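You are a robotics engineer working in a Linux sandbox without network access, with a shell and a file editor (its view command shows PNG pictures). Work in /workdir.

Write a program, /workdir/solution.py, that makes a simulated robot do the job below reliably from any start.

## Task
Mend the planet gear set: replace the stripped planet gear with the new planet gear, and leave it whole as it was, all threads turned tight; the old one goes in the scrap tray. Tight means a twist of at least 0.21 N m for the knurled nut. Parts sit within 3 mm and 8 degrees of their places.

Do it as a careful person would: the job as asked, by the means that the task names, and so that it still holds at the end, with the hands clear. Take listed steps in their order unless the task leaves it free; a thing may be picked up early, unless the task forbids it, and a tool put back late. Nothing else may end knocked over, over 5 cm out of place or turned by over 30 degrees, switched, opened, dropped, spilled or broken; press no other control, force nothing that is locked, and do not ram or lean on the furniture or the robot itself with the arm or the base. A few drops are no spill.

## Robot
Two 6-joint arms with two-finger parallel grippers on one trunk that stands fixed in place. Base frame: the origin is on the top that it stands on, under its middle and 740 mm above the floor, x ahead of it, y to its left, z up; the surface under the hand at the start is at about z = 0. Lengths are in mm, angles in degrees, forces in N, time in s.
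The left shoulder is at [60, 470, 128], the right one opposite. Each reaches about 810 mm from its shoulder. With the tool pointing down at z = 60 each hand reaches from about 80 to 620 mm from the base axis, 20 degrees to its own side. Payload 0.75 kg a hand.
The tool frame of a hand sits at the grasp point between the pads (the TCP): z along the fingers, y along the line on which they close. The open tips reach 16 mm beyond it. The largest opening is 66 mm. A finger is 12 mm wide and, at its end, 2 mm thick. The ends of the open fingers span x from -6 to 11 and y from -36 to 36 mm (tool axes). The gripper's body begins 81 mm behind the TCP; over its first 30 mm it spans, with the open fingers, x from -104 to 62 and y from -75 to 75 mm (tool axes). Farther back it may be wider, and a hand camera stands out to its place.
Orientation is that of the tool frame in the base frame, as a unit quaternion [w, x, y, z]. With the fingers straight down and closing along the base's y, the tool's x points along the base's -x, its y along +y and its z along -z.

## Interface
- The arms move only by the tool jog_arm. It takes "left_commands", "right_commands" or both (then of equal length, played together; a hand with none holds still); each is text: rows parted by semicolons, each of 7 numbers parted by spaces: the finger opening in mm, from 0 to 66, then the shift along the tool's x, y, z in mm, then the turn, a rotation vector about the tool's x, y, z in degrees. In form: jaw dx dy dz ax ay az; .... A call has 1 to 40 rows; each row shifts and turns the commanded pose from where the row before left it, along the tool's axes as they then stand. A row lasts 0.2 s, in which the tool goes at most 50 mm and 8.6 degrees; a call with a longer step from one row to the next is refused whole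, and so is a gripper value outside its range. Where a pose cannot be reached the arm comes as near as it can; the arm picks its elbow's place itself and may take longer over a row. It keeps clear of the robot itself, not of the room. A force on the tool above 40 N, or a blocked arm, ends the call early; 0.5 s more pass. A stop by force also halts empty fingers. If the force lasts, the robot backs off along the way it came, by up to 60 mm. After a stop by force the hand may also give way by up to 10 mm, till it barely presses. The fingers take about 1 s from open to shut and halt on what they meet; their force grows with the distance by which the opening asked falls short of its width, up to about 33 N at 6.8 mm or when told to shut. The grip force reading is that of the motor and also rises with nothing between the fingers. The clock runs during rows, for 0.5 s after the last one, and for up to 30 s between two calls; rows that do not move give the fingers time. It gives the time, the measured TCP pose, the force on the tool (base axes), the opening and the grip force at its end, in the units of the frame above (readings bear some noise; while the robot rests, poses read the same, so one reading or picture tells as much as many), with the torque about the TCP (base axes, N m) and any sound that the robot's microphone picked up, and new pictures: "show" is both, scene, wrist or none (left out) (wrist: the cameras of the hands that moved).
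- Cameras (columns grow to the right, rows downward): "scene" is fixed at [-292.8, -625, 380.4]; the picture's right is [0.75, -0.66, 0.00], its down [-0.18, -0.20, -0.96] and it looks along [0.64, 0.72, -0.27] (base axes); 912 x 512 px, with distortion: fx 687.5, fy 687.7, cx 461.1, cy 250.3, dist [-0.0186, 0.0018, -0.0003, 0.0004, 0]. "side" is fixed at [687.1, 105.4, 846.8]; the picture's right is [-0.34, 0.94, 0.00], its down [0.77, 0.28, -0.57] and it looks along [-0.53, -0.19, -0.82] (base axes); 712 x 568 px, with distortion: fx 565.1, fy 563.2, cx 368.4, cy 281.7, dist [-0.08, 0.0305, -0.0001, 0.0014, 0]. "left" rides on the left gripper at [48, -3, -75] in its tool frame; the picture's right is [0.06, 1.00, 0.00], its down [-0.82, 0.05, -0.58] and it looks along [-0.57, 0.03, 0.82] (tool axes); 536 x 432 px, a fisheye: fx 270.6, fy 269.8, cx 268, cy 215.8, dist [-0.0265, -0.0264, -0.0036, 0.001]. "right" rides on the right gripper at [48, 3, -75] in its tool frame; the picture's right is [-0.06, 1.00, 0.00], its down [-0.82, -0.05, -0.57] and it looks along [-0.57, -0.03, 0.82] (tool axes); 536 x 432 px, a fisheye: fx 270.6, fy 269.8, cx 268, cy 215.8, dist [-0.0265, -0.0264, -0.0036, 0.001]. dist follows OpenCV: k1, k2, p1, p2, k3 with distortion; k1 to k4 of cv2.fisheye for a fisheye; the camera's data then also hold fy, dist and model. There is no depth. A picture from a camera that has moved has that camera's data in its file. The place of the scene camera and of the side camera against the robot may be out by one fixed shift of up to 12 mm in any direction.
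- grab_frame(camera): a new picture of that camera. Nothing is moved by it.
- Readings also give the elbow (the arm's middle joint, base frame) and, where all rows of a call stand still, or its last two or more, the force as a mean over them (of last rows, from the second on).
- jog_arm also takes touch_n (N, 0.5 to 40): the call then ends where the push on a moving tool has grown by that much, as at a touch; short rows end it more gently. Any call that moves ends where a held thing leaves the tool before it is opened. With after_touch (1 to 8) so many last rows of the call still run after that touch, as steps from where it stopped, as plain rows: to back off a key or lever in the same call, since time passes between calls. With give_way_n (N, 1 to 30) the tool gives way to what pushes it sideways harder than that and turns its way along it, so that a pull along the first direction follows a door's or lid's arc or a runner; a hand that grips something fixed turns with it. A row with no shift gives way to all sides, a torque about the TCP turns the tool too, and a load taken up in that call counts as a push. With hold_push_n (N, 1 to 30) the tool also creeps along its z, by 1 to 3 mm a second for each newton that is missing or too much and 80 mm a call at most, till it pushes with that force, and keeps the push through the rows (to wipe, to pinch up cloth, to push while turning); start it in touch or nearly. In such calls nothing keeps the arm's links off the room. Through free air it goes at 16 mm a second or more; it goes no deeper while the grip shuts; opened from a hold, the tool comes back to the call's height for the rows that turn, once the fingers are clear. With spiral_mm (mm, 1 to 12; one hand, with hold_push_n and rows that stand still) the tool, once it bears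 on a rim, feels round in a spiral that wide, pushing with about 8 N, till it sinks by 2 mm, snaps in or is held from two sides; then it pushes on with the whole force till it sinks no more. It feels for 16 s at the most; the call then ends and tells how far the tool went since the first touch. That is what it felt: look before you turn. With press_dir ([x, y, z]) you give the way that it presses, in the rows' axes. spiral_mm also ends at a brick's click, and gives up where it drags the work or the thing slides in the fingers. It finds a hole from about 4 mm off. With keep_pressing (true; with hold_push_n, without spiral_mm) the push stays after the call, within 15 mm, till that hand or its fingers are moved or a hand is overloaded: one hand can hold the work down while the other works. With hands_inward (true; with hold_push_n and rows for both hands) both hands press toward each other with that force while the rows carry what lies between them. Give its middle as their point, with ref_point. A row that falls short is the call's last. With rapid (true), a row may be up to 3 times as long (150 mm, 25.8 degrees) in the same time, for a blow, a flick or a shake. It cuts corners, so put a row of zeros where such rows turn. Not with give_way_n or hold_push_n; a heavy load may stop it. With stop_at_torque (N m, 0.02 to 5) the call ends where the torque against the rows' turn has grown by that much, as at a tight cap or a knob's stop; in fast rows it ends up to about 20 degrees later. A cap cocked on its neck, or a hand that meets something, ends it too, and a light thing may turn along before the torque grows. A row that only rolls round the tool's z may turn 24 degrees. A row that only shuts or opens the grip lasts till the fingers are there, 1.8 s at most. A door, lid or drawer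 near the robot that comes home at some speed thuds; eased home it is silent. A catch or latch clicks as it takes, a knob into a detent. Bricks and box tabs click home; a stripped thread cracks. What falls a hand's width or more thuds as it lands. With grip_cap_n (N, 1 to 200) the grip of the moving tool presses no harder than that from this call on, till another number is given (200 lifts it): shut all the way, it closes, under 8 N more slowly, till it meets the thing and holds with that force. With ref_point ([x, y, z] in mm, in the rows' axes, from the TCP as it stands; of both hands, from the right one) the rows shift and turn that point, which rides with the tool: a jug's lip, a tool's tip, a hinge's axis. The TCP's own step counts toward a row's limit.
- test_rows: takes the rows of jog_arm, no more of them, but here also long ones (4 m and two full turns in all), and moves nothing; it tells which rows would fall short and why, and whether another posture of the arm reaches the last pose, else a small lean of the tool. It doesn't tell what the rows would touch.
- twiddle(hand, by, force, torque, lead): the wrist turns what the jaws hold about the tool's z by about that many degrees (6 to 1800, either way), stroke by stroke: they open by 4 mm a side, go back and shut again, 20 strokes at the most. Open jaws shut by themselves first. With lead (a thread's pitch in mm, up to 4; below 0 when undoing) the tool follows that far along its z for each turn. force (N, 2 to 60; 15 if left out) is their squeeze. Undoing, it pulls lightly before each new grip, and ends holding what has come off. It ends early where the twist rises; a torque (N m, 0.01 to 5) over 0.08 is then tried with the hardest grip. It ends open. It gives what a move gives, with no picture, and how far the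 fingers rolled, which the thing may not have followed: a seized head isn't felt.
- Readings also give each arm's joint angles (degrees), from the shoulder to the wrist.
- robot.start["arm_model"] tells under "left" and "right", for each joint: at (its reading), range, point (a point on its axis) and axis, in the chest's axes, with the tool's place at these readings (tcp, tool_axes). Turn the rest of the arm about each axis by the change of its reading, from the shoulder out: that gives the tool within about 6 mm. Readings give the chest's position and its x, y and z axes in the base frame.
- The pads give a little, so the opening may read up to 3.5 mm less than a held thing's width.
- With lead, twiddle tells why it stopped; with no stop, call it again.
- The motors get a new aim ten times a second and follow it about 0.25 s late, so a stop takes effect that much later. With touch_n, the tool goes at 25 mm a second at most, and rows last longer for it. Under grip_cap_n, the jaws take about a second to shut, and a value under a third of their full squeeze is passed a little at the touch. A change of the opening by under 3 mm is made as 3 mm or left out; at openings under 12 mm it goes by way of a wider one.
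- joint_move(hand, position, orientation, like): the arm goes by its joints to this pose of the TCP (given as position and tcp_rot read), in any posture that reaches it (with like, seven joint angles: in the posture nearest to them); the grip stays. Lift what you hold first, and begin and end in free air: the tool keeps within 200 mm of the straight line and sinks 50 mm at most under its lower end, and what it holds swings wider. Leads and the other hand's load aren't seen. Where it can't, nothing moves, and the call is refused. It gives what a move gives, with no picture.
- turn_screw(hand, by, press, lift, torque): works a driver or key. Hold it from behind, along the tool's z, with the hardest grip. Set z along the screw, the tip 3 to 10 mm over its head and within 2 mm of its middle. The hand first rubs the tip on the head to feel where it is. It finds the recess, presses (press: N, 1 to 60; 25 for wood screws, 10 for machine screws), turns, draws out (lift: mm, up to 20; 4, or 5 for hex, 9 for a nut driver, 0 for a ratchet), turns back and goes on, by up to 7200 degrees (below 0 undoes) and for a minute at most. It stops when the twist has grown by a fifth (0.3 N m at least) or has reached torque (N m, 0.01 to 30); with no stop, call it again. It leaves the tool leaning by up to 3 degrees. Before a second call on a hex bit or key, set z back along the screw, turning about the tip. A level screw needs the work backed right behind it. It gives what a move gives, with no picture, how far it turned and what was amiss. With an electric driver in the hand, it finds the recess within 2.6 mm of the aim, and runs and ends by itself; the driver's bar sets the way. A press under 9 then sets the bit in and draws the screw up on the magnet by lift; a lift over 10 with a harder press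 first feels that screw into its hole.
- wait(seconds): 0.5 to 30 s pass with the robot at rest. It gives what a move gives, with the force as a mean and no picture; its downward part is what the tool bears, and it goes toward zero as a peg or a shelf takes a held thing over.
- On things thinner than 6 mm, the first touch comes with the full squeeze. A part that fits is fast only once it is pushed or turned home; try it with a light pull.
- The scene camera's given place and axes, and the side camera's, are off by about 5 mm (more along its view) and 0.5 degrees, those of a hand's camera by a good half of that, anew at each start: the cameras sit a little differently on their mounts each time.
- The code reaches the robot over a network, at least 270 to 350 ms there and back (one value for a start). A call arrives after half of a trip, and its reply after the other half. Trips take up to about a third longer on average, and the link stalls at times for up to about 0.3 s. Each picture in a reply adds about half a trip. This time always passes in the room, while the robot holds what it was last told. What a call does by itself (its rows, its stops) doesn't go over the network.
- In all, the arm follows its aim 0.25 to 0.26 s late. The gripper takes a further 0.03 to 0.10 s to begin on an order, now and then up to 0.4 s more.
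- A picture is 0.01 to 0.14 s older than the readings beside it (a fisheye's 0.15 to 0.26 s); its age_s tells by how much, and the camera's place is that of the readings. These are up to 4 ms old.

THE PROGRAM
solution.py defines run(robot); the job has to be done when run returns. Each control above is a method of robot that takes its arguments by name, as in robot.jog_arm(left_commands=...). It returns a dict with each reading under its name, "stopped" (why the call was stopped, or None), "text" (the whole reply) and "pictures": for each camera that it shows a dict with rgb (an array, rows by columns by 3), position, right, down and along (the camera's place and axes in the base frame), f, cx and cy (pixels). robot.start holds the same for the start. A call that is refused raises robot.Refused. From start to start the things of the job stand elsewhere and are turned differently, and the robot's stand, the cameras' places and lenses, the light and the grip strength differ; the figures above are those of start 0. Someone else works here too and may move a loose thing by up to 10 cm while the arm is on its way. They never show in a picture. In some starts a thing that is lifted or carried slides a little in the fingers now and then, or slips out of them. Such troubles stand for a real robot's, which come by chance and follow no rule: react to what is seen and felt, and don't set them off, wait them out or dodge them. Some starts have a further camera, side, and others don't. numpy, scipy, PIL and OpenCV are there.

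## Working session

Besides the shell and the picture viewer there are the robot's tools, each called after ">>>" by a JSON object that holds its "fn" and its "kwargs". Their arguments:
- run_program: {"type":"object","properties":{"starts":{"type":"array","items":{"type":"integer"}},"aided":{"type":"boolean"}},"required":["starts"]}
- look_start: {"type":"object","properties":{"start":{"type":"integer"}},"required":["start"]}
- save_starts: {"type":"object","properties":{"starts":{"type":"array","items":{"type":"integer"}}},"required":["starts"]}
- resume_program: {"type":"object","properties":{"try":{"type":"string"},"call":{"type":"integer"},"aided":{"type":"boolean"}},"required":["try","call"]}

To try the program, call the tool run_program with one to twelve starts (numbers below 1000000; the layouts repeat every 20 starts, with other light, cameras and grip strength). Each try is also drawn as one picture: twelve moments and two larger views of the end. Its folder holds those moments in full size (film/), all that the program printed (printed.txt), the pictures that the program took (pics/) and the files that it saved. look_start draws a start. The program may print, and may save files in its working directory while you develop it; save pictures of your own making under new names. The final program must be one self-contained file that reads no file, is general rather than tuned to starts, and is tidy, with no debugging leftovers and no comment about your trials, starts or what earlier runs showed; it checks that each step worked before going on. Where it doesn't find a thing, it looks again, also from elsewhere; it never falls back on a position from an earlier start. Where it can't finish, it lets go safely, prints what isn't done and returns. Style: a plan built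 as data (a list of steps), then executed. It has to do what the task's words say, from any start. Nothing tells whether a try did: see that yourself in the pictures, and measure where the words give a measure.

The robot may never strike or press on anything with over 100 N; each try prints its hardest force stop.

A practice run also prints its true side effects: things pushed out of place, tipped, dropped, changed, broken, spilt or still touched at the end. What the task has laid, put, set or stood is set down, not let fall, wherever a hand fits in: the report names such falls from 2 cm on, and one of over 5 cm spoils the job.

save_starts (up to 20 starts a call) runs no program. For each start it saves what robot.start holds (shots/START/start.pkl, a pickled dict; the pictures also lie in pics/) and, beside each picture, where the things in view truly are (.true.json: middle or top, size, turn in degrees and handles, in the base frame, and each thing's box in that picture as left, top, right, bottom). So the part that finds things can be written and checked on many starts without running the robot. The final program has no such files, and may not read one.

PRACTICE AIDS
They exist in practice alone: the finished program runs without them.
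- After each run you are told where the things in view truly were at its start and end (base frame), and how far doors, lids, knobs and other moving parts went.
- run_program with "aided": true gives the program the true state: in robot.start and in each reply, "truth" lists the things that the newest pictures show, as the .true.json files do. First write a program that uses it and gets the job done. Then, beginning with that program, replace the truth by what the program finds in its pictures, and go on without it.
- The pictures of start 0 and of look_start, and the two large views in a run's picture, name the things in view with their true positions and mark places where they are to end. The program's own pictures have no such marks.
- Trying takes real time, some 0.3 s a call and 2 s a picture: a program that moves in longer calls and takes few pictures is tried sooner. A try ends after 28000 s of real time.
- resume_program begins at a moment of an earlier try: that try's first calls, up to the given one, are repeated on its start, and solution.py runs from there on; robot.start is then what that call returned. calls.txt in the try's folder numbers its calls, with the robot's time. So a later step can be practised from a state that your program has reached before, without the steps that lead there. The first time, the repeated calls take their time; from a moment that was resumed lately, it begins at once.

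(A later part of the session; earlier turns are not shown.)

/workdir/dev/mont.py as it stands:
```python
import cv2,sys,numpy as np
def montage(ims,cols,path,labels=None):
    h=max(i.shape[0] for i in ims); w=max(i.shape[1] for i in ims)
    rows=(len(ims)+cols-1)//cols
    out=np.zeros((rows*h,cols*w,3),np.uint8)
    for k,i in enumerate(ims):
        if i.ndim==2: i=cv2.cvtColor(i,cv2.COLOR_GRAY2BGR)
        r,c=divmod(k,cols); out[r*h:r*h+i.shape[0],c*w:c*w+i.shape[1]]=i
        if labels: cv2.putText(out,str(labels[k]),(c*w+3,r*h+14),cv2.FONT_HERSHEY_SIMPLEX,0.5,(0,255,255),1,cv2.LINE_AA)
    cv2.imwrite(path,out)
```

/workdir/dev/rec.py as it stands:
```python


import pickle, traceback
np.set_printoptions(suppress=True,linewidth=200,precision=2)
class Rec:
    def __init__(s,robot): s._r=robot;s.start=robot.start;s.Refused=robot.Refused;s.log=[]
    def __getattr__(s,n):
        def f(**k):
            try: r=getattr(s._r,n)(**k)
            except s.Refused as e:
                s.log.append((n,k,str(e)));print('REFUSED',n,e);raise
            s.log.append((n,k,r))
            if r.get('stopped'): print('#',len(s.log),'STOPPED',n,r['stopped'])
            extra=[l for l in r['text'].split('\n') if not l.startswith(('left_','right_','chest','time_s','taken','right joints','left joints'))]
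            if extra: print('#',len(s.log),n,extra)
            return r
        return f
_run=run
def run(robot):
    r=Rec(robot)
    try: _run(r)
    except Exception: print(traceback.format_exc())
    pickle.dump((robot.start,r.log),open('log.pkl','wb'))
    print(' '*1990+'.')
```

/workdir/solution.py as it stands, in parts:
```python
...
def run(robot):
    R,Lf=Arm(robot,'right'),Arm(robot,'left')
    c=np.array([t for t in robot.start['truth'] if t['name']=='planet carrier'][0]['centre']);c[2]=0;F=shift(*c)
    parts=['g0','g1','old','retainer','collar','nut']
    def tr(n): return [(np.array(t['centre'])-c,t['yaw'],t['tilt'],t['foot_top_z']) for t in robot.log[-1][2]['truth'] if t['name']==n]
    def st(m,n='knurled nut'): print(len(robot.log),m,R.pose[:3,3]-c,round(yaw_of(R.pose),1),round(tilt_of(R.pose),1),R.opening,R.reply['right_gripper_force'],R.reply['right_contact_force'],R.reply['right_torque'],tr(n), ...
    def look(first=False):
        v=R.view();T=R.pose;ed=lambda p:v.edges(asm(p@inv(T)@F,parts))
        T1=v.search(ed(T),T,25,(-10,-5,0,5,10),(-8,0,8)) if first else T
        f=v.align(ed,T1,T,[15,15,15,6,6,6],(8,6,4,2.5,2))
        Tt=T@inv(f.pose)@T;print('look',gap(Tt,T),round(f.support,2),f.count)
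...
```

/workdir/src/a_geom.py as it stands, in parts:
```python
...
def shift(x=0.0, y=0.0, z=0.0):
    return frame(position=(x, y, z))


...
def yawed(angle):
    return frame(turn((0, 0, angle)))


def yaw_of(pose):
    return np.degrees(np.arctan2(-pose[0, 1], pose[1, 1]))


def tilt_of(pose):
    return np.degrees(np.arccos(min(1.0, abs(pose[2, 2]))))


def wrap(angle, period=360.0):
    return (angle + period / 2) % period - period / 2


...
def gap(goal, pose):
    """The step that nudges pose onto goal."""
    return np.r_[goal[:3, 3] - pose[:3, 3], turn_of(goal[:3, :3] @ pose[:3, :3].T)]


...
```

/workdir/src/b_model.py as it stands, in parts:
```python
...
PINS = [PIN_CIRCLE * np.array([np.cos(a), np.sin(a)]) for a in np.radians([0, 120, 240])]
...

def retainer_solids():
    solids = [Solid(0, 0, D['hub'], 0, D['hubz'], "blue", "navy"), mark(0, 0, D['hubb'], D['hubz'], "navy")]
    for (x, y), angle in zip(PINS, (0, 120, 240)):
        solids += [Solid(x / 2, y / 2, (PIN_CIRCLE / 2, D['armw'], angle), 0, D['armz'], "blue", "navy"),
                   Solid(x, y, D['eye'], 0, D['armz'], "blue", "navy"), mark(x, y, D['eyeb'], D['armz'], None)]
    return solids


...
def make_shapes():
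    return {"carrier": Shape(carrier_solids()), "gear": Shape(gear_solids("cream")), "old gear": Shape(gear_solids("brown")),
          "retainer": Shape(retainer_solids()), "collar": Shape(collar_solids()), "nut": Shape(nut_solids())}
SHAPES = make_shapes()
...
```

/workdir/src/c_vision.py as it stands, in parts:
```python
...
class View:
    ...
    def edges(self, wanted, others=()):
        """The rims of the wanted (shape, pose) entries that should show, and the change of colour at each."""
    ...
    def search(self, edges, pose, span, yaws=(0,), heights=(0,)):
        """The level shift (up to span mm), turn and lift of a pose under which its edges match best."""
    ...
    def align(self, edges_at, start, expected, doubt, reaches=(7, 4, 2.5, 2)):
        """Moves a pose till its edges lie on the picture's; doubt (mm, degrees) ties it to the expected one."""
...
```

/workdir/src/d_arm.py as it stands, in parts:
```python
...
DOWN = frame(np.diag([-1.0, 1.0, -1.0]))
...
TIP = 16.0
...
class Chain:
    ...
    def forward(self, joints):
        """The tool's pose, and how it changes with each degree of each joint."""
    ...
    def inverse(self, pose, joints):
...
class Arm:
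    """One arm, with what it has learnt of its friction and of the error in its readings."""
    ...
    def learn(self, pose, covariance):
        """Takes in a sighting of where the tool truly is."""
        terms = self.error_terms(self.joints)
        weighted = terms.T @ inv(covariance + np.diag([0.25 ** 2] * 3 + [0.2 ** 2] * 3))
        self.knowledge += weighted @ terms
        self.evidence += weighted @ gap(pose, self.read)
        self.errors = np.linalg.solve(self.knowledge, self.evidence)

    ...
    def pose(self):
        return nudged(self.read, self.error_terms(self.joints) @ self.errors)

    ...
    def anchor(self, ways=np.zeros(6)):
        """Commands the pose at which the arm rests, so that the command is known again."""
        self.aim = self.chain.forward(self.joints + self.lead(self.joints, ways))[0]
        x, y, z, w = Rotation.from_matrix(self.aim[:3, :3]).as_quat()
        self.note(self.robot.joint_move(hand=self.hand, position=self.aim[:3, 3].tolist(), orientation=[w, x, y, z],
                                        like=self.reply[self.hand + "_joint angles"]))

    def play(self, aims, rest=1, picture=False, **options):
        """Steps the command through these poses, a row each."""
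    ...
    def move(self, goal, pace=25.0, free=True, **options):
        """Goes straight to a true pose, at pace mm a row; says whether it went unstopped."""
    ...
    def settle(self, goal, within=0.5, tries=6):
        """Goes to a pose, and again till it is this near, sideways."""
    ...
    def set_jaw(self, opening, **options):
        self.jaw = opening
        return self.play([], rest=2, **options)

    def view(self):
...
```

View /workdir/start0/pics/000_scene.png

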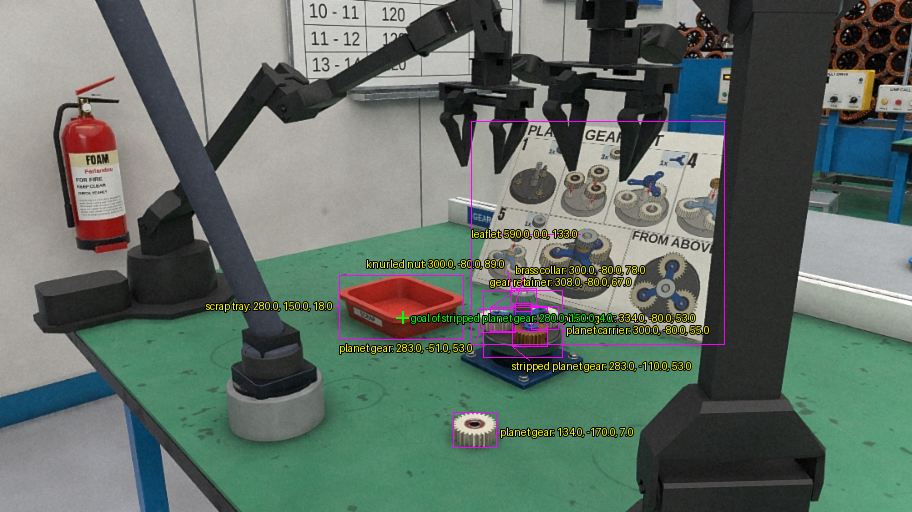

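View /workdir/start0/pics/000_side.png

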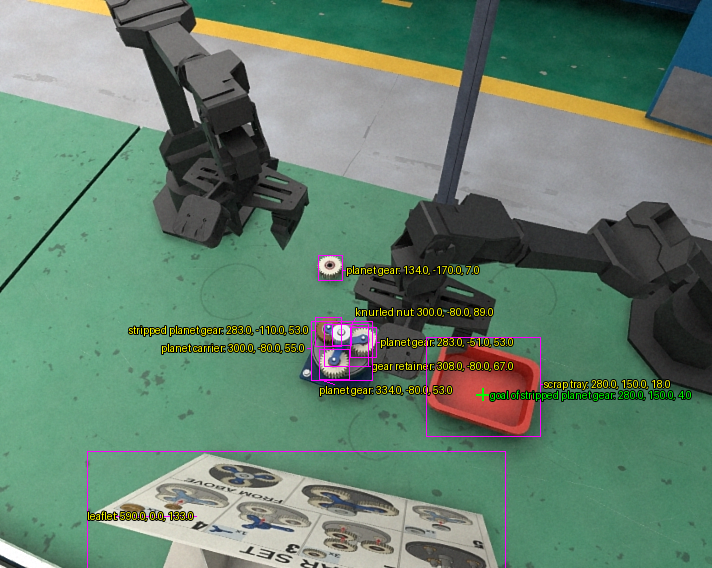

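```bash
cd /workdir && ls runs/005_start13 runs/005_start13/pics | head -80; cut -c1-260 runs/005_start13/printed.txt | grep -v '^     ' | head -70; cp /tmp/main.py dev/exp1.py
```

```text
runs/005_start13:
calls.txt
film
film.png
log.pkl
pics
printed.txt
solution.py

runs/005_start13/pics:
000_left.json
000_left.png
000_right.json
000_right.png
000_scene.json
000_scene.png
000_side.json
000_side.png
007_right.json
007_right.png
010_right.json
010_right.png
015_right.json
015_right.png
033_right.json
033_right.png
044_right.json
044_right.png
053_right.json
053_right.png
064_right.json
064_right.png
074_right.json
074_right.png
083_right.json
083_right.png
093_right.json
093_right.png
098_right.json
098_right.png
106_right.json
106_right.png
111_right.json
111_right.png
119_right.json
119_right.png
124_right.json
124_right.png
126_right.json
126_right.png
look [ 0.19 -6.   -0.73 -0.56  3.1  -1.73] 0.9 677
look [ 0.79 -0.51 -0.76 -0.19  0.07 -0.69] 0.87 605
7 hover [ -0.04  -0.51 127.88] 59.4 0.4 66.1 0.1 [0.6, 0.7, 3.9] [-0.23, 0.14, -0.05] [(array([ 0.,  0., 89.]), -90.0, 0, [83.0, 94.0])] 18.3
look [ 0.01  0.45  0.08  0.08 -0.26 -0.31] 0.79 410
11 at nut [  0.58   0.58 100.86] -50.2 0.4 42.2 0.1 [3.5, 12.6, 0.1] [-0.25, 0.03, -0.02] [(array([ 0.,  0., 89.]), -90.0, 0, [83.0, 94.0])] 28.4
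12  grip [ -0.92   0.28 100.87] -49.7 0.3 28.9 21.9 [4.5, 15.2, -0.2] [-0.29, 0.22, -0.01] [(array([ 0.,  0., 89.]), -90.0, 0, [83.0, 94.0])] 30.7
13   r [ -1.02   0.08 100.88] -49.1 0.2 28.9 22.2 [2.0, 8.2, 0.6] [0.07, -0.1, -0.2] [(array([ 0.,  0., 89.]), -89.0, 0, [83.0, 94.0])] 31.9
14   r [ -1.02   0.08 100.87] -47.7 0.3 28.9 22.0 [1.0, 2.7, 0.0] [0.39, -0.11, -0.18] [(array([ 0.,  0., 89.]), -88.0, 0, [83.0, 94.0])] 33.1
15   r [ -1.02   0.08 100.87] -45.7 0.3 28.9 22.2 [-0.2, 3.7, -0.5] [0.37, -0.21, -0.14] [(array([ 0.,  0., 89.]), -86.0, 0, [83.0, 94.0])] 34.3
16   r [ -1.02   0.08 100.88] -44.1 0.2 28.9 22.1 [-0.1, 3.3, 0.0] [0.37, -0.18, -0.09] [(array([ 0.,  0., 89.]), -85.0, 0, [83.0, 94.0])] 35.8
17   r [ -1.02   0.08 100.88] -42.8 0.2 28.9 21.6 [0.2, 3.2, -0.1] [0.39, -0.17, -0.06] [(array([ 0.,  0., 89.]), -83.0, 0, [83.0, 94.0])] 37.0
18   r [ -1.02   0.08 100.97] -41.1 0.3 28.9 21.8 [0.8, 2.8, -0.3] [0.34, -0.15, -0.06] [(array([ 0.,  0., 89.]), -82.0, 0, [83.0, 94.0])] 38.3
19  rolled [  0.07  -0.12 101.47] 178.8 0.4 28.9 21.8 [2.3, 8.5, 0.1] [-0.12, 0.02, -0.04] [(array([ 0.,  0., 90.]), 138.0, 0, [84.0, 95.0])] 41.6
20  open [ -0.83  -0.01 101.88] 179.2 0.5 41.8 0.0 [3.6, 8.1, -1.4] [-0.02, -0.07, -0.01] [(array([ 0.,  0., 90.]), 138.0, 0, [84.0, 95.0])] 43.0
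look [ 0.56  0.52 -0.52 -0.24  0.18 -0.26] 0.64 392
24 at nut [ -0.13   0.59 101.6 ] -50.1 0.0 41.8 0.1 [3.6, 11.0, -0.7] [0.12, 0.0, -0.03] [(array([ 0.,  0., 90.]), 138.0, 0, [84.0, 95.0])] 57.0
25  grip [ -0.13   0.18 101.49] -49.7 0.2 28.9 22.5 [2.2, 6.3, -0.6] [0.18, 0.09, 0.02] [(array([ 0.,  0., 90.]), 138.0, 0, [84.0, 95.0])] 59.1
26  rolled [ -0.33  -0.01 102.3 ] 169.9 0.4 28.9 22.9 [2.7, 9.8, -0.3] [0.1, 0.0, -0.03] [(array([ 0.,  0., 91.]), -2.0, 0, [85.0, 96.0])] 62.4
27  open [ -1.13   0.09 102.2 ] 170.2 0.3 41.8 0.0 [2.7, 7.9, -2.0] [0.23, -0.02, 0.01] [(array([ 0.,  0., 91.]), -2.0, 0, [85.0, 96.0])] 63.8
look [ 0.88  0.45 -0.26 -0.02  0.22 -0.14] 0.61 376
32 at nut [  0.29   1.9  104.23] -50.0 0.7 41.8 0.0 [-1.7, -5.7, -0.6] [0.25, 0.01, -0.01] [(array([ 0.,  0., 91.]), -2.0, 0, [85.0, 96.0])] 79.3
33  grip [  0.09   0.61 102.34] -49.8 0.1 28.9 22.6 [-1.2, -0.4, 4.4] [-0.36, 0.14, -0.03] [(array([ 0.,  0., 91.]), -2.0, 0, [85.0, 96.0])] 81.7
34  rolled [  0.07   0.32 103.06] 169.8 0.4 28.9 22.3 [-1.5, -2.5, 9.5] [-0.24, 0.15, -0.08] [(array([ 0.,  0., 92.]), -143.0, 0, [86.0, 97.0])] 84.9
35  open [  0.69   1.72 102.94] 169.8 0.4 41.8 0.1 [0.1, 2.4, 3.4] [-0.19, 0.13, -0.05] [(array([ 0.,  0., 92.]), -143.0, 0, [86.0, 97.0])] 86.3
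look [ 0.21 -0.07  0.08  0.06  0.17 -0.27] 0.63 390
39 at nut [  0.12  -0.31 103.25] -50.2 0.2 41.8 0.0 [-3.0, -11.4, -1.8] [0.12, 0.0, -0.03] [(array([ 0.,  0., 92.]), -143.0, 0, [86.0, 97.0])] 99.9
40  grip [  0.52   0.01 102.87] -50.2 0.4 28.9 22.8 [-3.7, -9.2, 1.2] [0.17, -0.09, 0.08] [(array([ 0.,  0., 92.]), -143.0, 0, [86.0, 97.0])] 102.3
41  rolled [  0.02   0.51 103.38] 169.7 0.4 28.9 22.9 [-3.7, -8.5, 10.0] [0.07, -0.07, -0.07] [(array([ 0.,  0., 93.]), 77.0, 0, [87.0, 98.0])] 105.6
42  open [  0.63   1.5  103.57] 170.3 0.5 41.8 0.0 [-0.6, -1.8, 2.5] [-0.18, 0.11, -0.04] [(array([ 0.,  0., 93.]), 77.0, 0, [87.0, 98.0])] 107.0
look [ 0.05  0.1   0.08  0.04  0.   -0.03] 0.63 391
47 at nut [  0.32   1.2  104.37] -50.1 0.2 41.8 0.1 [3.1, 10.6, -1.8] [0.16, -0.06, -0.01] [(array([ 0.,  0., 93.]), 77.0, 0, [87.0, 98.0])] 122.4
48  grip [ -0.18   0.81 104.38] -49.8 0.2 28.9 22.5 [2.9, 11.4, 0.2] [-0.22, -0.12, -0.01] [(array([ 0.,  0., 93.]), 77.0, 0, [87.0, 98.0])] 124.6
49  rolled [  0.71   0.3  105.17] 170.2 0.2 28.9 22.6 [4.3, 13.5, 0.6] [-0.46, 0.04, -0.04] [(array([ 0.,  0., 94.]), -63.0, 0, [88.0, 99.0])] 127.8
50  open [ -0.09   0.12 105.08] 170.2 0.4 41.8 0.0 [2.7, 8.9, -1.0] [0.03, -0.12, -0.01] [(array([ 0.,  0., 94.]), -63.0, 0, [88.0, 99.0])] 129.2
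look [ 0.02  0.6   0.05 -0.17  0.03 -0.11] 0.65 409
55 at nut [ -0.31   1.38 107.29] -50.1 0.2 41.8 0.2 [0.7, 4.1, -2.7] [-0.09, -0.03, 0.01] [(array([ 0.,  0., 94.]), -63.0, 0, [88.0, 99.0])] 144.7
56  grip [ -0.41   1.29 107.3 ] -50.1 0.1 28.5 22.4 [0.4, 4.1, 1.0] [-0.12, -0.07, -0.01] [(array([ 0.,  0., 94.]), -63.0, 0, [88.0, 99.0])] 147.1
57  rolled [  1.27   0.2  108.22] 169.5 0.4 28.9 22.5 [0.9, 3.6, 0.1] [-0.47, 0.11, -0.08] [(array([ 0.,  0., 94.]), 157.0, 0, [89.0, 100.0])] 150.4
58  open [  1.27   0.4  108.22] 170.0 0.4 41.8 0.0 [0.4, 2.1, -2.2] [-0.23, 0.01, 0.0] [(array([ 0.,  0., 94.]), 157.0, 0, [89.0, 100.0])] 151.8
look [ 0.06 -0.15  0.1   0.23 -0.16 -0.07] 0.65 409
62 at nut [ -0.11  -0.02 106.62] -50.3 0.2 41.8 0.2 [0.3, 3.0, -4.0] [-0.05, 0.07, -0.03] [(array([ 0.,  0., 94.]), 157.0, 0, [89.0, 100.0])] 165.6
63  grip [ -0.02   0.78 108.03] -50.1 0.4 29.3 22.9 [-0.7, 2.0, 0.0] [0.16, -0.21, -0.02] [(array([ 0.,  0., 95.]), 155.0, 0, [89.0, 100.0])] 167.7
64  rolled [  0.57   0.28 109.23] 169.4 0.4 29.3 22.6 [0.9, 7.1, 0.2] [-0.41, 0.1, -0.07] [(array([ 0.,  0., 95.]), 15.0, 0, [90.0, 101.0])] 170.9
65  open [  0.67   0.38 109.23] 169.4 0.4 42.2 0.0 [0.6, 3.8, -2.4] [-0.19, 0.03, 0.0] [(array([ 0.,  0., 95.]), 15.0, 0, [90.0, 101.0])] 172.4
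look [-0.15 -0.06 -0.03  0.14 -0.1  -0.14] 0.67 429
70 at nut [  0.05   1.37 109.84] -50.0 0.4 42.2 0.1 [0.6, 0.1, -6.3] [0.2, -0.13, 0.03] [(array([ 0.,  0., 95.]), 15.0, 0, [90.0, 101.0])] 187.7
71  grip [ -0.36   1.08 109.85] -50.1 0.5 29.3 22.5 [0.5, 4.7, 0.7] [-0.22, 0.09, 0.02] [(array([ 0.,  0., 95.]), 14.0, 0, [90.0, 101.0])] 190.2
72  rolled [  1.12   0.27 110.84] 169.2 0.2 29.3 22.1 [1.4, 4.4, 0.4] [-0.42, 0.16, -0.06] [(array([ 0.,  0., 96.]), -126.0, 0, [91.0, 102.0])] 193.4
look [ 0.24  0.33 -1.49 -0.55 -0.19 -0.2 ] 0.64 393
74  pull [  1.03  -0.8  112.85] 169.3 0.4 29.3 22.5 [-1.2, -3.6, -14.7] [0.17, -0.22, -0.01] [(array([ 0., -1., 98.]), -126.0, 1, [93.0, 104.0])] 195.4
76  open [  1.06  -0.7  110.34] 169.3 0.5 42.2 0.0 [1.1, 4.7, 2.7] [-0.2, 0.11, -0.03] [(array([ 0.,  0., 96.]), -126.0, 0, [91.0, 102.0])] 199.1
look [-0.28  0.51  0.11 -0.15 -0.07  0.1 ] 0.64 417
81 at nut [  1.56  -0.25 109.63] -50.2 0.4 42.2 0.0 [3.8, 13.5, 1.1] [-0.2, 0.1, -0.01] [(array([ 0.,  0., 96.]), -126.0, 0, [91.0, 102.0])] 214.2
82  grip [  0.86  -0.46 109.32] -50.0 0.3 28.9 21.7 [2.2, 5.3, 0.1] [0.13, 0.05, -0.01] [(array([ 0.,  0., 96.]), -127.0, 0, [91.0, 102.0])] 216.4
83  rolled [ -0.64   0.14 110.14] 169.4 0.7 28.9 21.5 [1.5, 6.4, 0.3] [0.05, 0.12, -0.07] [(array([ 0.,  0., 97.]), 92.0, 0, [92.0, 103.0])] 219.6
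look [ 0.02  2.   -1.94 -1.45 -0.17  0.21] 0.66 398
85  pull [ -0.27  -1.6  112.86] 169.6 0.9 28.9 21.9 [-2.1, -4.3, -16.3] [0.39, -0.18, 0.04] [(array([  0.,  -2., 100.]), 92.0, 1, [94.0, 105.0])] 221.7
87  open [  1.74  -2.48 111.67] 169.9 1.2 41.8 0.3 [-1.0, -2.8, -0.3] [0.19, -0.11, -0.01] [(array([ 0.,  0., 97.]), 92.0, 0, [92.0, 103.0])] 225.5
look [ 0.02  0.63  0.46 -0.22 -0.13  0.1 ] 0.67 444
92 at nut [  0.76  -0.28 111.66] -50.1 0.3 41.8 0.1 [0.6, 1.0, 4.0] [0.04, 0.03, 0.03] [(array([ 0.,  0., 97.]), 92.0, 0, [92.0, 103.0])] 240.9
93  grip [  0.58  -0.19 110.04] -50.0 0.2 28.9 22.4 [0.6, 1.0, 3.9] [-0.07, 0.15, 0.0] [(array([ 0.,  0., 97.]), 92.0, 0, [92.0, 103.0])] 243.2
94  rolled [ -1.12   0.42 110.66] 169.5 0.4 28.9 22.6 [-1.9, -2.7, 4.3] [0.2, -0.02, -0.04] [(array([ 0.,  0., 98.]), -48.0, 0, [92.0, 103.0])] 246.5
look [ 0.37  0.18  0.33 -0.29  0.05  0.01] 0.66 411
96  pull [  0.41   0.04 116.63] 169.8 0.5 28.9 22.6 [-0.7, -0.1, -5.3] [0.23, -0.11, 0.0] [(array([  1.,  -1., 104.]), -48.0, 0, [98.0, 109.0])] 248.5
look [ 0.68  0.47  0.17 -0.23  0.15  0.17] 0.71 459
98 lift [  3.79  -1.1  140.61] 169.9 0.6 28.9 23.0 [0.5, 0.9, -6.1] [0.21, -0.11, -0.01] [(array([  4.,  -2., 128.]), -48.0, 0, [122.0, 133.0])] 251.9
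```

```bash
cd /workdir && cat > /tmp/m.py <<'E'
import sys;sys.path.insert(0,'/workdir/dev')
import cv2
from mont import montage
fs=sys.argv[3:]
ims=[cv2.resize(cv2.imread(f),None,fx=1.4,fy=1.4,interpolation=cv2.INTER_CUBIC) for f in fs]
montage(ims,int(sys.argv[2]),sys.argv[1],[f.split('/')[-1] for f in fs])
E
cp /tmp/m.py dev/m.py; python dev/m.py v/a.png 2 runs/005_start13/pics/{007,010,124,126}_right.png; tail -8 runs/005_start13/calls.txt | cut -c1-200
```

```text
91 240.9 s jog_arm
92 241.2 s grab_frame
93 243.2 s jog_arm
94 246.5 s jog_arm
95 248.5 s jog_arm
96 248.8 s grab_frame
97 251.9 s jog_arm
98 252.3 s grab_frame
```

View /workdir/v/a.png

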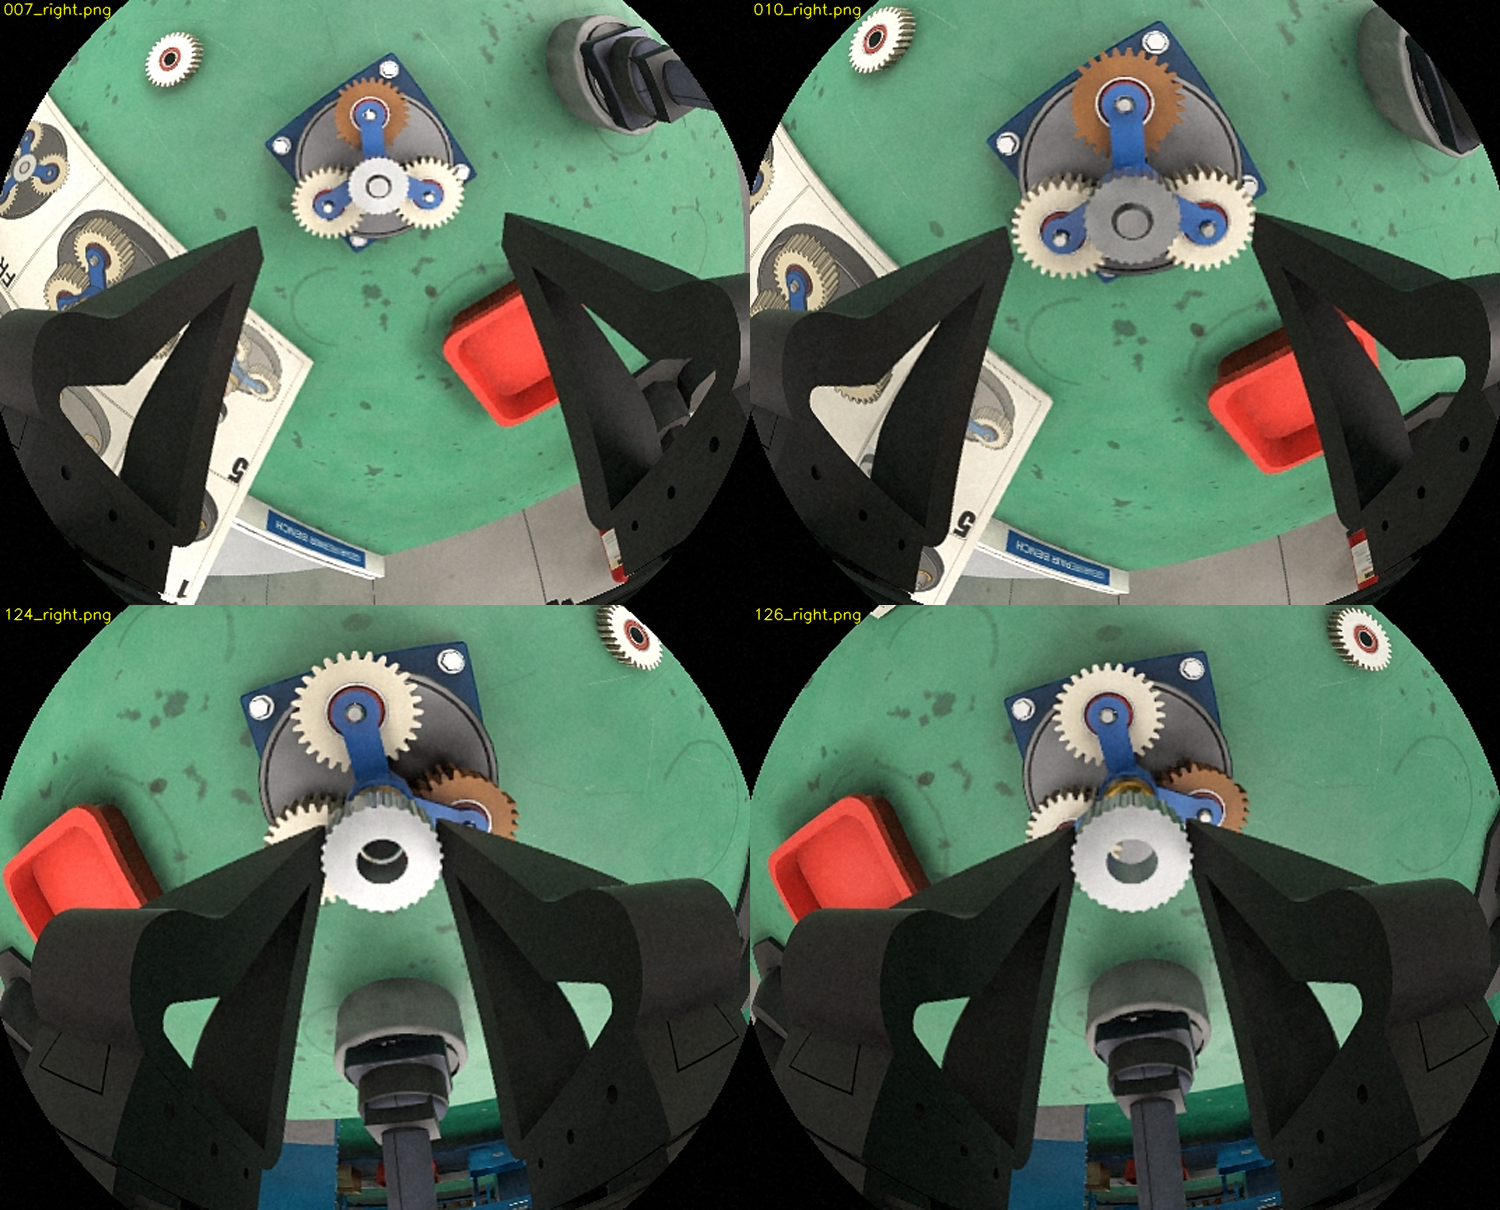

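```bash
cd /workdir && python - <<'E'
import pickle
s=pickle.load(open('shots/0/start.pkl','rb'))
print(s['arm_model']['right'])
E
cat > dev/exp2.py <<'E'


Kind = namedtuple("Kind", "shape seat width tips offset clear")
KINDS = {"nut": Kind("nut", 83.3, 29.0, 1.5, 0, 98), "collar": Kind("collar", 73.2, 20, 2.0, 2, 98), "retainer": Kind("retainer", 61, 23, 5, 2, 98),
         "old gear": Kind("old gear", 46, 42, 3, 2, 68), "new gear": Kind("gear", 46, 42, 3, 2, 68), "g0": Kind("gear", 46, 42, 3, 2, 68), "g1": Kind("gear", 46, 42, 3, 2, 68), "carrier": Kind("carrier",0,0,0,0,0)}
TN={'nut':'knurled nut','collar':'brass collar','retainer':'gear retainer','old gear':'stripped planet gear','new gear':'planet gear'}
def run(robot):
    R,Lf=Arm(robot,'right'),Arm(robot,'left')
    c=np.array([t for t in robot.start['truth'] if t['name']=='planet carrier'][0]['centre']);c[2]=0;F=shift(*c)
    ng=[t['centre'] for t in robot.start['truth'] if t['name']=='planet gear' and t['centre'][2]<20][0]
    seats={n:F@shift(*xy,KINDS[n].seat) for n,xy in {'carrier':(0,0),'g0':PINS[0],'g1':PINS[1],'old gear':PINS[2],'new gear':PINS[2],'retainer':(0,0),'collar':(0,0),'nut':(0,0)}.items()}
    poses=dict(seats);poses['new gear']=shift(ng[0],ng[1],0)
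    mounted=[n for n in seats if n!='new gear'];held={}
    shots=[]
    def tr(n):
        T=[t for t in robot.log[-1][2]['truth'] if t['name']==TN[n]]
        T=sorted(T,key=lambda t:norm(np.array(t['centre'])-poses[n][:3,3]))[:1]
        return [(np.array(t['centre'])-c,t['yaw'],t['tilt'],t['foot_top_z']) for t in T]
    def st(m,n='nut'): print(len(robot.log),m,R.pose[:3,3]-c,round(yaw_of(R.pose),1),round(tilt_of(R.pose),1),R.opening,R.reply['right_gripper_force'],R.reply['right_contact_force'],R.reply['right_torque'][2],tr(n),R.reply['time_s'])
    ent=lambda n,p=None:(SHAPES[KINDS[n].shape],poses[n] if p is None else p)
    def look(first=False,part=None):
        v=R.view();T=R.pose
        for n,g in held.items(): poses[n]=T@g
        ed=lambda p:v.edges([ent(n,p@inv(T)@poses[n]) for n in mounted],[ent(n) for n in poses if n not in mounted])
        T1=v.search(ed(T),T,25,(-10,-5,0,5,10),(-8,0,8)) if first else T
        f=v.align(ed,T1,T,[15,15,15,6,6,6] if first else [3,3,3,1,1,1],(8,6,4,2.5,2))
        Tt=T@inv(f.pose)@T;print('    look',gap(Tt,T),round(f.support,2),f.count)
        if f.support>.5 and f.count>80:
            R.learn(Tt,f.covariance);v.pose=Tt@R.mount
        else: Tt=T
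        if part:
            p0=Tt@held[part] if part in held else poses[part]
            oth=[ent(n) for n in poses if n!=part]
            ed=lambda p:v.edges([ent(part,p)],oth)
            p1=p0 if part in held else v.search(ed(p0),p0,10)
            g=v.align(ed,p1,p0,[3,3,3,4,4,4] if part in held else [10,10,2,.5,.5,10],(6,4,2.5,2))
            print('    part',part,g.pose[:3,3]-c,gap(g.pose,p0),round(g.support,2),g.count)
            if g.support>.4:
                poses[part]=g.pose
                if part in held: held[part]=inv(Tt)@g.pose
        shots.append(dict(call=len(robot.log),cam=v.pose,tool=Tt,opening=R.opening,poses=dict(poses),mounted=list(mounted),held=list(held),part=part))
        pickle.dump(shots,open('shots.pkl','wb'))
    P=lambda x,y,z,a=60: F@shift(x,y,z)@yawed(a)@DOWN
    def grip_pose(n,a):
        k=KINDS[n];return shift(*poses[n][:3,3])@yawed(a)@shift(k.offset,0,k.tips+TIP)@DOWN
    def up(p,z): return shift(0,0,z)@p
    def at_z(p,z): return up(p,z-p[2,3])
    Lf.move(shift(250,330,260)@DOWN)
    R.move(P(0,0,200));look(True)
    R.settle(P(0,0,125,-50),1);look();st('hover')
    def roll(angle,rise=0,rate=22,**o):
        n=int(np.ceil(abs(angle)/rate));aims=[]
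        a=up(R.aim,rise)
        if rise: aims.append(a)
        q=R.chain.inverse(a,R.joints)
        sg=np.sign(R.chain.forward(q)[1][5,5])
        for k in range(1,n+1): aims.append(R.chain.forward(q+np.r_[0,0,0,0,0,sg*angle*k/n])[0])
        return R.play(aims,**o)
    R.jaw=40
    R.settle(grip_pose('nut',-50),.6,4);look();st('at nut');mounted.remove('nut');R.anchor()
    for k in range(14):
        R.set_jaw(0,grip_cap_n=25)
        roll(240,1);st(' rolled')
        if k>=10:
            z0=R.pose[2,3];R.move(up(R.pose,7),pace=3,free=False);st(' pull')
            if R.pose[2,3]>z0+4: break
            R.move(at_z(R.pose,z0),free=False);R.anchor()
        R.set_jaw(40);roll(-240)
    held['nut']=inv(DOWN)@shift(0,0,-17.5)
    def take(n,a):
        g=grip_pose(n,a);R.jaw=KINDS[n].width+14
        top=max(R.pose[2,3],125);R.move(at_z(R.pose,top));R.move(at_z(g,top));look()
        if n not in mounted:
            R.move(up(g,30));look(part=n);g=grip_pose(n,a)
        R.move(up(g,12),pace=10);R.settle(g,.7,4);look(part=n);st('around '+n,n)
        before=R.pose
        R.set_jaw(0,grip_cap_n=25);st(' gripped',n)
        if n in mounted: mounted.remove(n)
        held[n]=inv(R.pose)@poses[n];held[n][1,3]=0
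        look(part=n)
        g=R.pose
        z0=poses[n][2,3];need=KINDS[n].clear+3-z0 if z0>30 else 10
        for z in np.linspace(0,need,int(np.ceil(need/10))+1)[1:]:
            R.move(up(g,z),pace=5,free=False);st('  lift',n)
        look(part=n);st(' lifted',n)
    def tool_for(n,p,a):
        # tool pose that brings the held part to p, hand yaw a
        t=p@inv(held[n])
        if a is None: return t
        return p@yawed(wrap(a-yaw_of(t)))@inv(held[n])
    def put(n,xy,a):
        p=F@shift(*xy,0);t=tool_for(n,p,a);top=max(R.pose[2,3],t[2,3]+(105 if n!='old gear' else 75))
        R.move(at_z(R.pose,top));R.move(at_z(t,top));R.move(up(t,12));look(part=n);t=tool_for(n,p,a)
        R.move(up(t,-4),pace=5,free=False);st('down',n);poses[n]=R.pose@held.pop(n)
        R.anchor();R.set_jaw(KINDS[n].width+14);poses[n]=shift(*poses[n][:2,3],0)@yawed(yaw_of(poses[n]));R.move(up(R.pose,30),pace=10);look(part=n);st(' put',n)
    def mount(n,a):
        p=seats[n];k=KINDS[n];t=tool_for(n,p,a);h=k.clear-k.seat
        R.move(at_z(R.pose,t[2,3]+h+14));R.move(up(t,h+14));look(part=n)
        for dz in (8,4,1):
            t=tool_for(n,p,a);R.move(up(t,h+dz),pace=5);look(part=n);st('over',n)
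        t=tool_for(n,p,a)
        for z in ([h-3,h-7] if n=='nut' else list(np.arange(h-3,0,-5))+[-3]):
            R.move(up(t,z),pace=3,free=False);look(part=n);st('  in %.1f'%(z+k.seat),n)
        if n=='nut': return
        held.pop(n);poses[n]=p;mounted.append(n)
        R.anchor();R.set_jaw(k.width+14);R.move(at_z(R.pose,125),pace=10);look(part=n);poses[n]=p;st(' mounted',n)
    def tour():
        R.jaw=66;R.move(at_z(R.pose,130))
        for x,y,z,a in ((0,0,130,0),(-20,-40,125,60),(30,-50,125,130)):
            R.move(P(x,y,z,a));look()
    look(part='nut');put('nut',(10,-105),60);tour()
    take('collar',60);put('collar',(-45,-105),60);tour()
    take('retainer',60);put('retainer',(-40,-185),60);tour()
    take('old gear',60);put('old gear',(40,-250),60);tour()
    take('new gear',60);mount('new gear',60)
    take('retainer',60);mount('retainer',None)
    take('collar',60);mount('collar',60)
    take('nut',170);mount('nut',190)
    for k in range(14):
        z=R.pose[2,3]
        if not roll(-240,-1,rate=10 if k>7 else 22,stop_at_torque=0.15): st('stop');break
        st(' rolled')
        R.anchor()
        R.set_jaw(40);roll(240);look();st(' back');R.set_jaw(0)
    R.anchor()
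    for k in range(25):
        roll(-3);robot.grab_frame(camera='right');st(' t')
    R.anchor();R.set_jaw(50);R.move(at_z(R.pose,150));look()
E
cat > build.sh <<'E'
cd /workdir; cat src/a_geom.py src/b_model.py src/c_vision.py src/d_arm.py $1 dev/rec.py > solution.py
E
cat > out.sh <<'E'
cd /workdir; cut -c1-${2:-250} $(ls -dt runs/*${1}/ | head -1)printed.txt | grep -v '^      '
E
sh build.sh dev/exp2.py
```

```text
{'at': [49.34, 0.61, 0.0, 80.84, -0.16, 99.14, 49.35], 'range': [[-175.0, 175.0], [-104.0, 70.0], [0.0, 0.0], [2.0, 178.0], [-175.0, 175.0], [-105.0, 126.0], [-175.0, 175.0]], 'point': [[60.0, -470.0, -48.0], [60.0, -470.0, 0.0], [60.0, -470.0, 0.0], [100.9, -422.4, 299.4], [229.8, -272.4, 329.1], [294.2, -197.4, 344.0], [293.7, -198.4, 239.2]], 'axis': [[0.0, 0.0, 1.0], [-0.7585, 0.6516, 0.0], [0.0, 0.0, 0.0], [-0.7585, 0.6516, 0.0], [0.6444, 0.7501, 0.1487], [-0.7583, 0.6519, -0.0028], [-0.0046, -0.0097, -0.9999]], 'slides': [False, False, False, False, False, False, False], 'tcp': [293.3, -199.3, 144.3], 'tool_axes': [[-1.0, 0.0015, 0.0038], [0.0015, 1.0, -0.0097], [-0.0038, -0.0097, -0.9999]]}
```

>>> {"fn": "run_program", "kwargs": {"starts": [13], "aided": true}}

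```text
start 13: the program ran to its end; ended at 704 s after 407 calls; force stops 4, the hardest at 56 N; side effects: none; picture: runs/006_start13/film.png
truly, at the start (base frame, mm): planet gear middle [234.0, -30.0, 53.0], turned -90.0 degrees; planet gear middle [183.0, -1.0, 53.0], turned -90.0 degrees; planet gear middle [266.0, -191.0, 7.0], turned -92.0 degrees; gear retainer middle [208.0, -30.0, 67.0], turned -90.0 degrees; brass collar middle [200.0, -30.0, 78.0], turned -90.0 degrees; knurled nut middle [200.0, -30.0, 89.0], turned -90.0 degrees; stripped planet gear middle [183.0, -59.0, 53.0], turned -90.0 degrees; scrap scrap tray top [180.0, 200.0, 4.0], turned -90.0 degrees; leaflet middle [467.0, -111.0, 133.0], turned -86.0 degrees; planet carrier middle [200.0, -30.0, 55.0], turned -90.0 degrees; scrap tray middle [180.0, 200.0, 18.0], turned -90.0 degrees
truly, at the end (base frame, mm): planet gear middle [233.0, -30.0, 53.0], turned -90.0 degrees; planet gear middle [183.0, -1.0, 53.0], turned -90.0 degrees; planet gear middle [176.0, -144.0, 13.0], turned 7.0 degrees; gear retainer middle [208.0, -30.0, 67.0], turned -90.0 degrees; brass collar middle [153.0, -134.0, 5.0], turned -89.0 degrees; knurled nut middle [200.0, -30.0, 89.0], turned -77.0 degrees; stripped planet gear middle [240.0, -276.0, 7.0], turned -91.0 degrees; scrap scrap tray top [180.0, 200.0, 4.0], turned -90.0 degrees; planet carrier middle [200.0, -30.0, 55.0], turned -90.0 degrees; scrap tray middle [180.0, 200.0, 18.0], turned -90.0 degrees; leaflet middle [467.0, -111.0, 133.0], turned -86.0 degrees
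6] -0.01 [(array([-2., -3., 91.]), -77.0, 3, [84.0, 97.0])] 697.6
# 404 STOPPED joint_move stopped (right hand): the held thing left the tool; the commanded pose is now the measured one
# 404 joint_move ['stops so far: 4, the hardest at 56 N', 'stopped (right hand): the held thing left the tool; the commanded pose is now the measured one']
# 405 jog_arm ['stops so far: 4, the hardest at 56 N']
# 406 jog_arm ['stops so far: 4, the hardest at 56 N']
    look [ 0.8   1.09  0.44 -0.38  0.03  0.08] 0.81 407
                                                                                                                                                                                                                                                                                                                                                                                                                                                                                                                                                                                                                                                                                                                                                                                                                                                                                                                                                                                                                                                                                                                                                                                                                                                                                                                                                                                                                                                                                                                                                                                                                                                                                                                                                                                                                                                                                                                                                                    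                                                                                                  .
```

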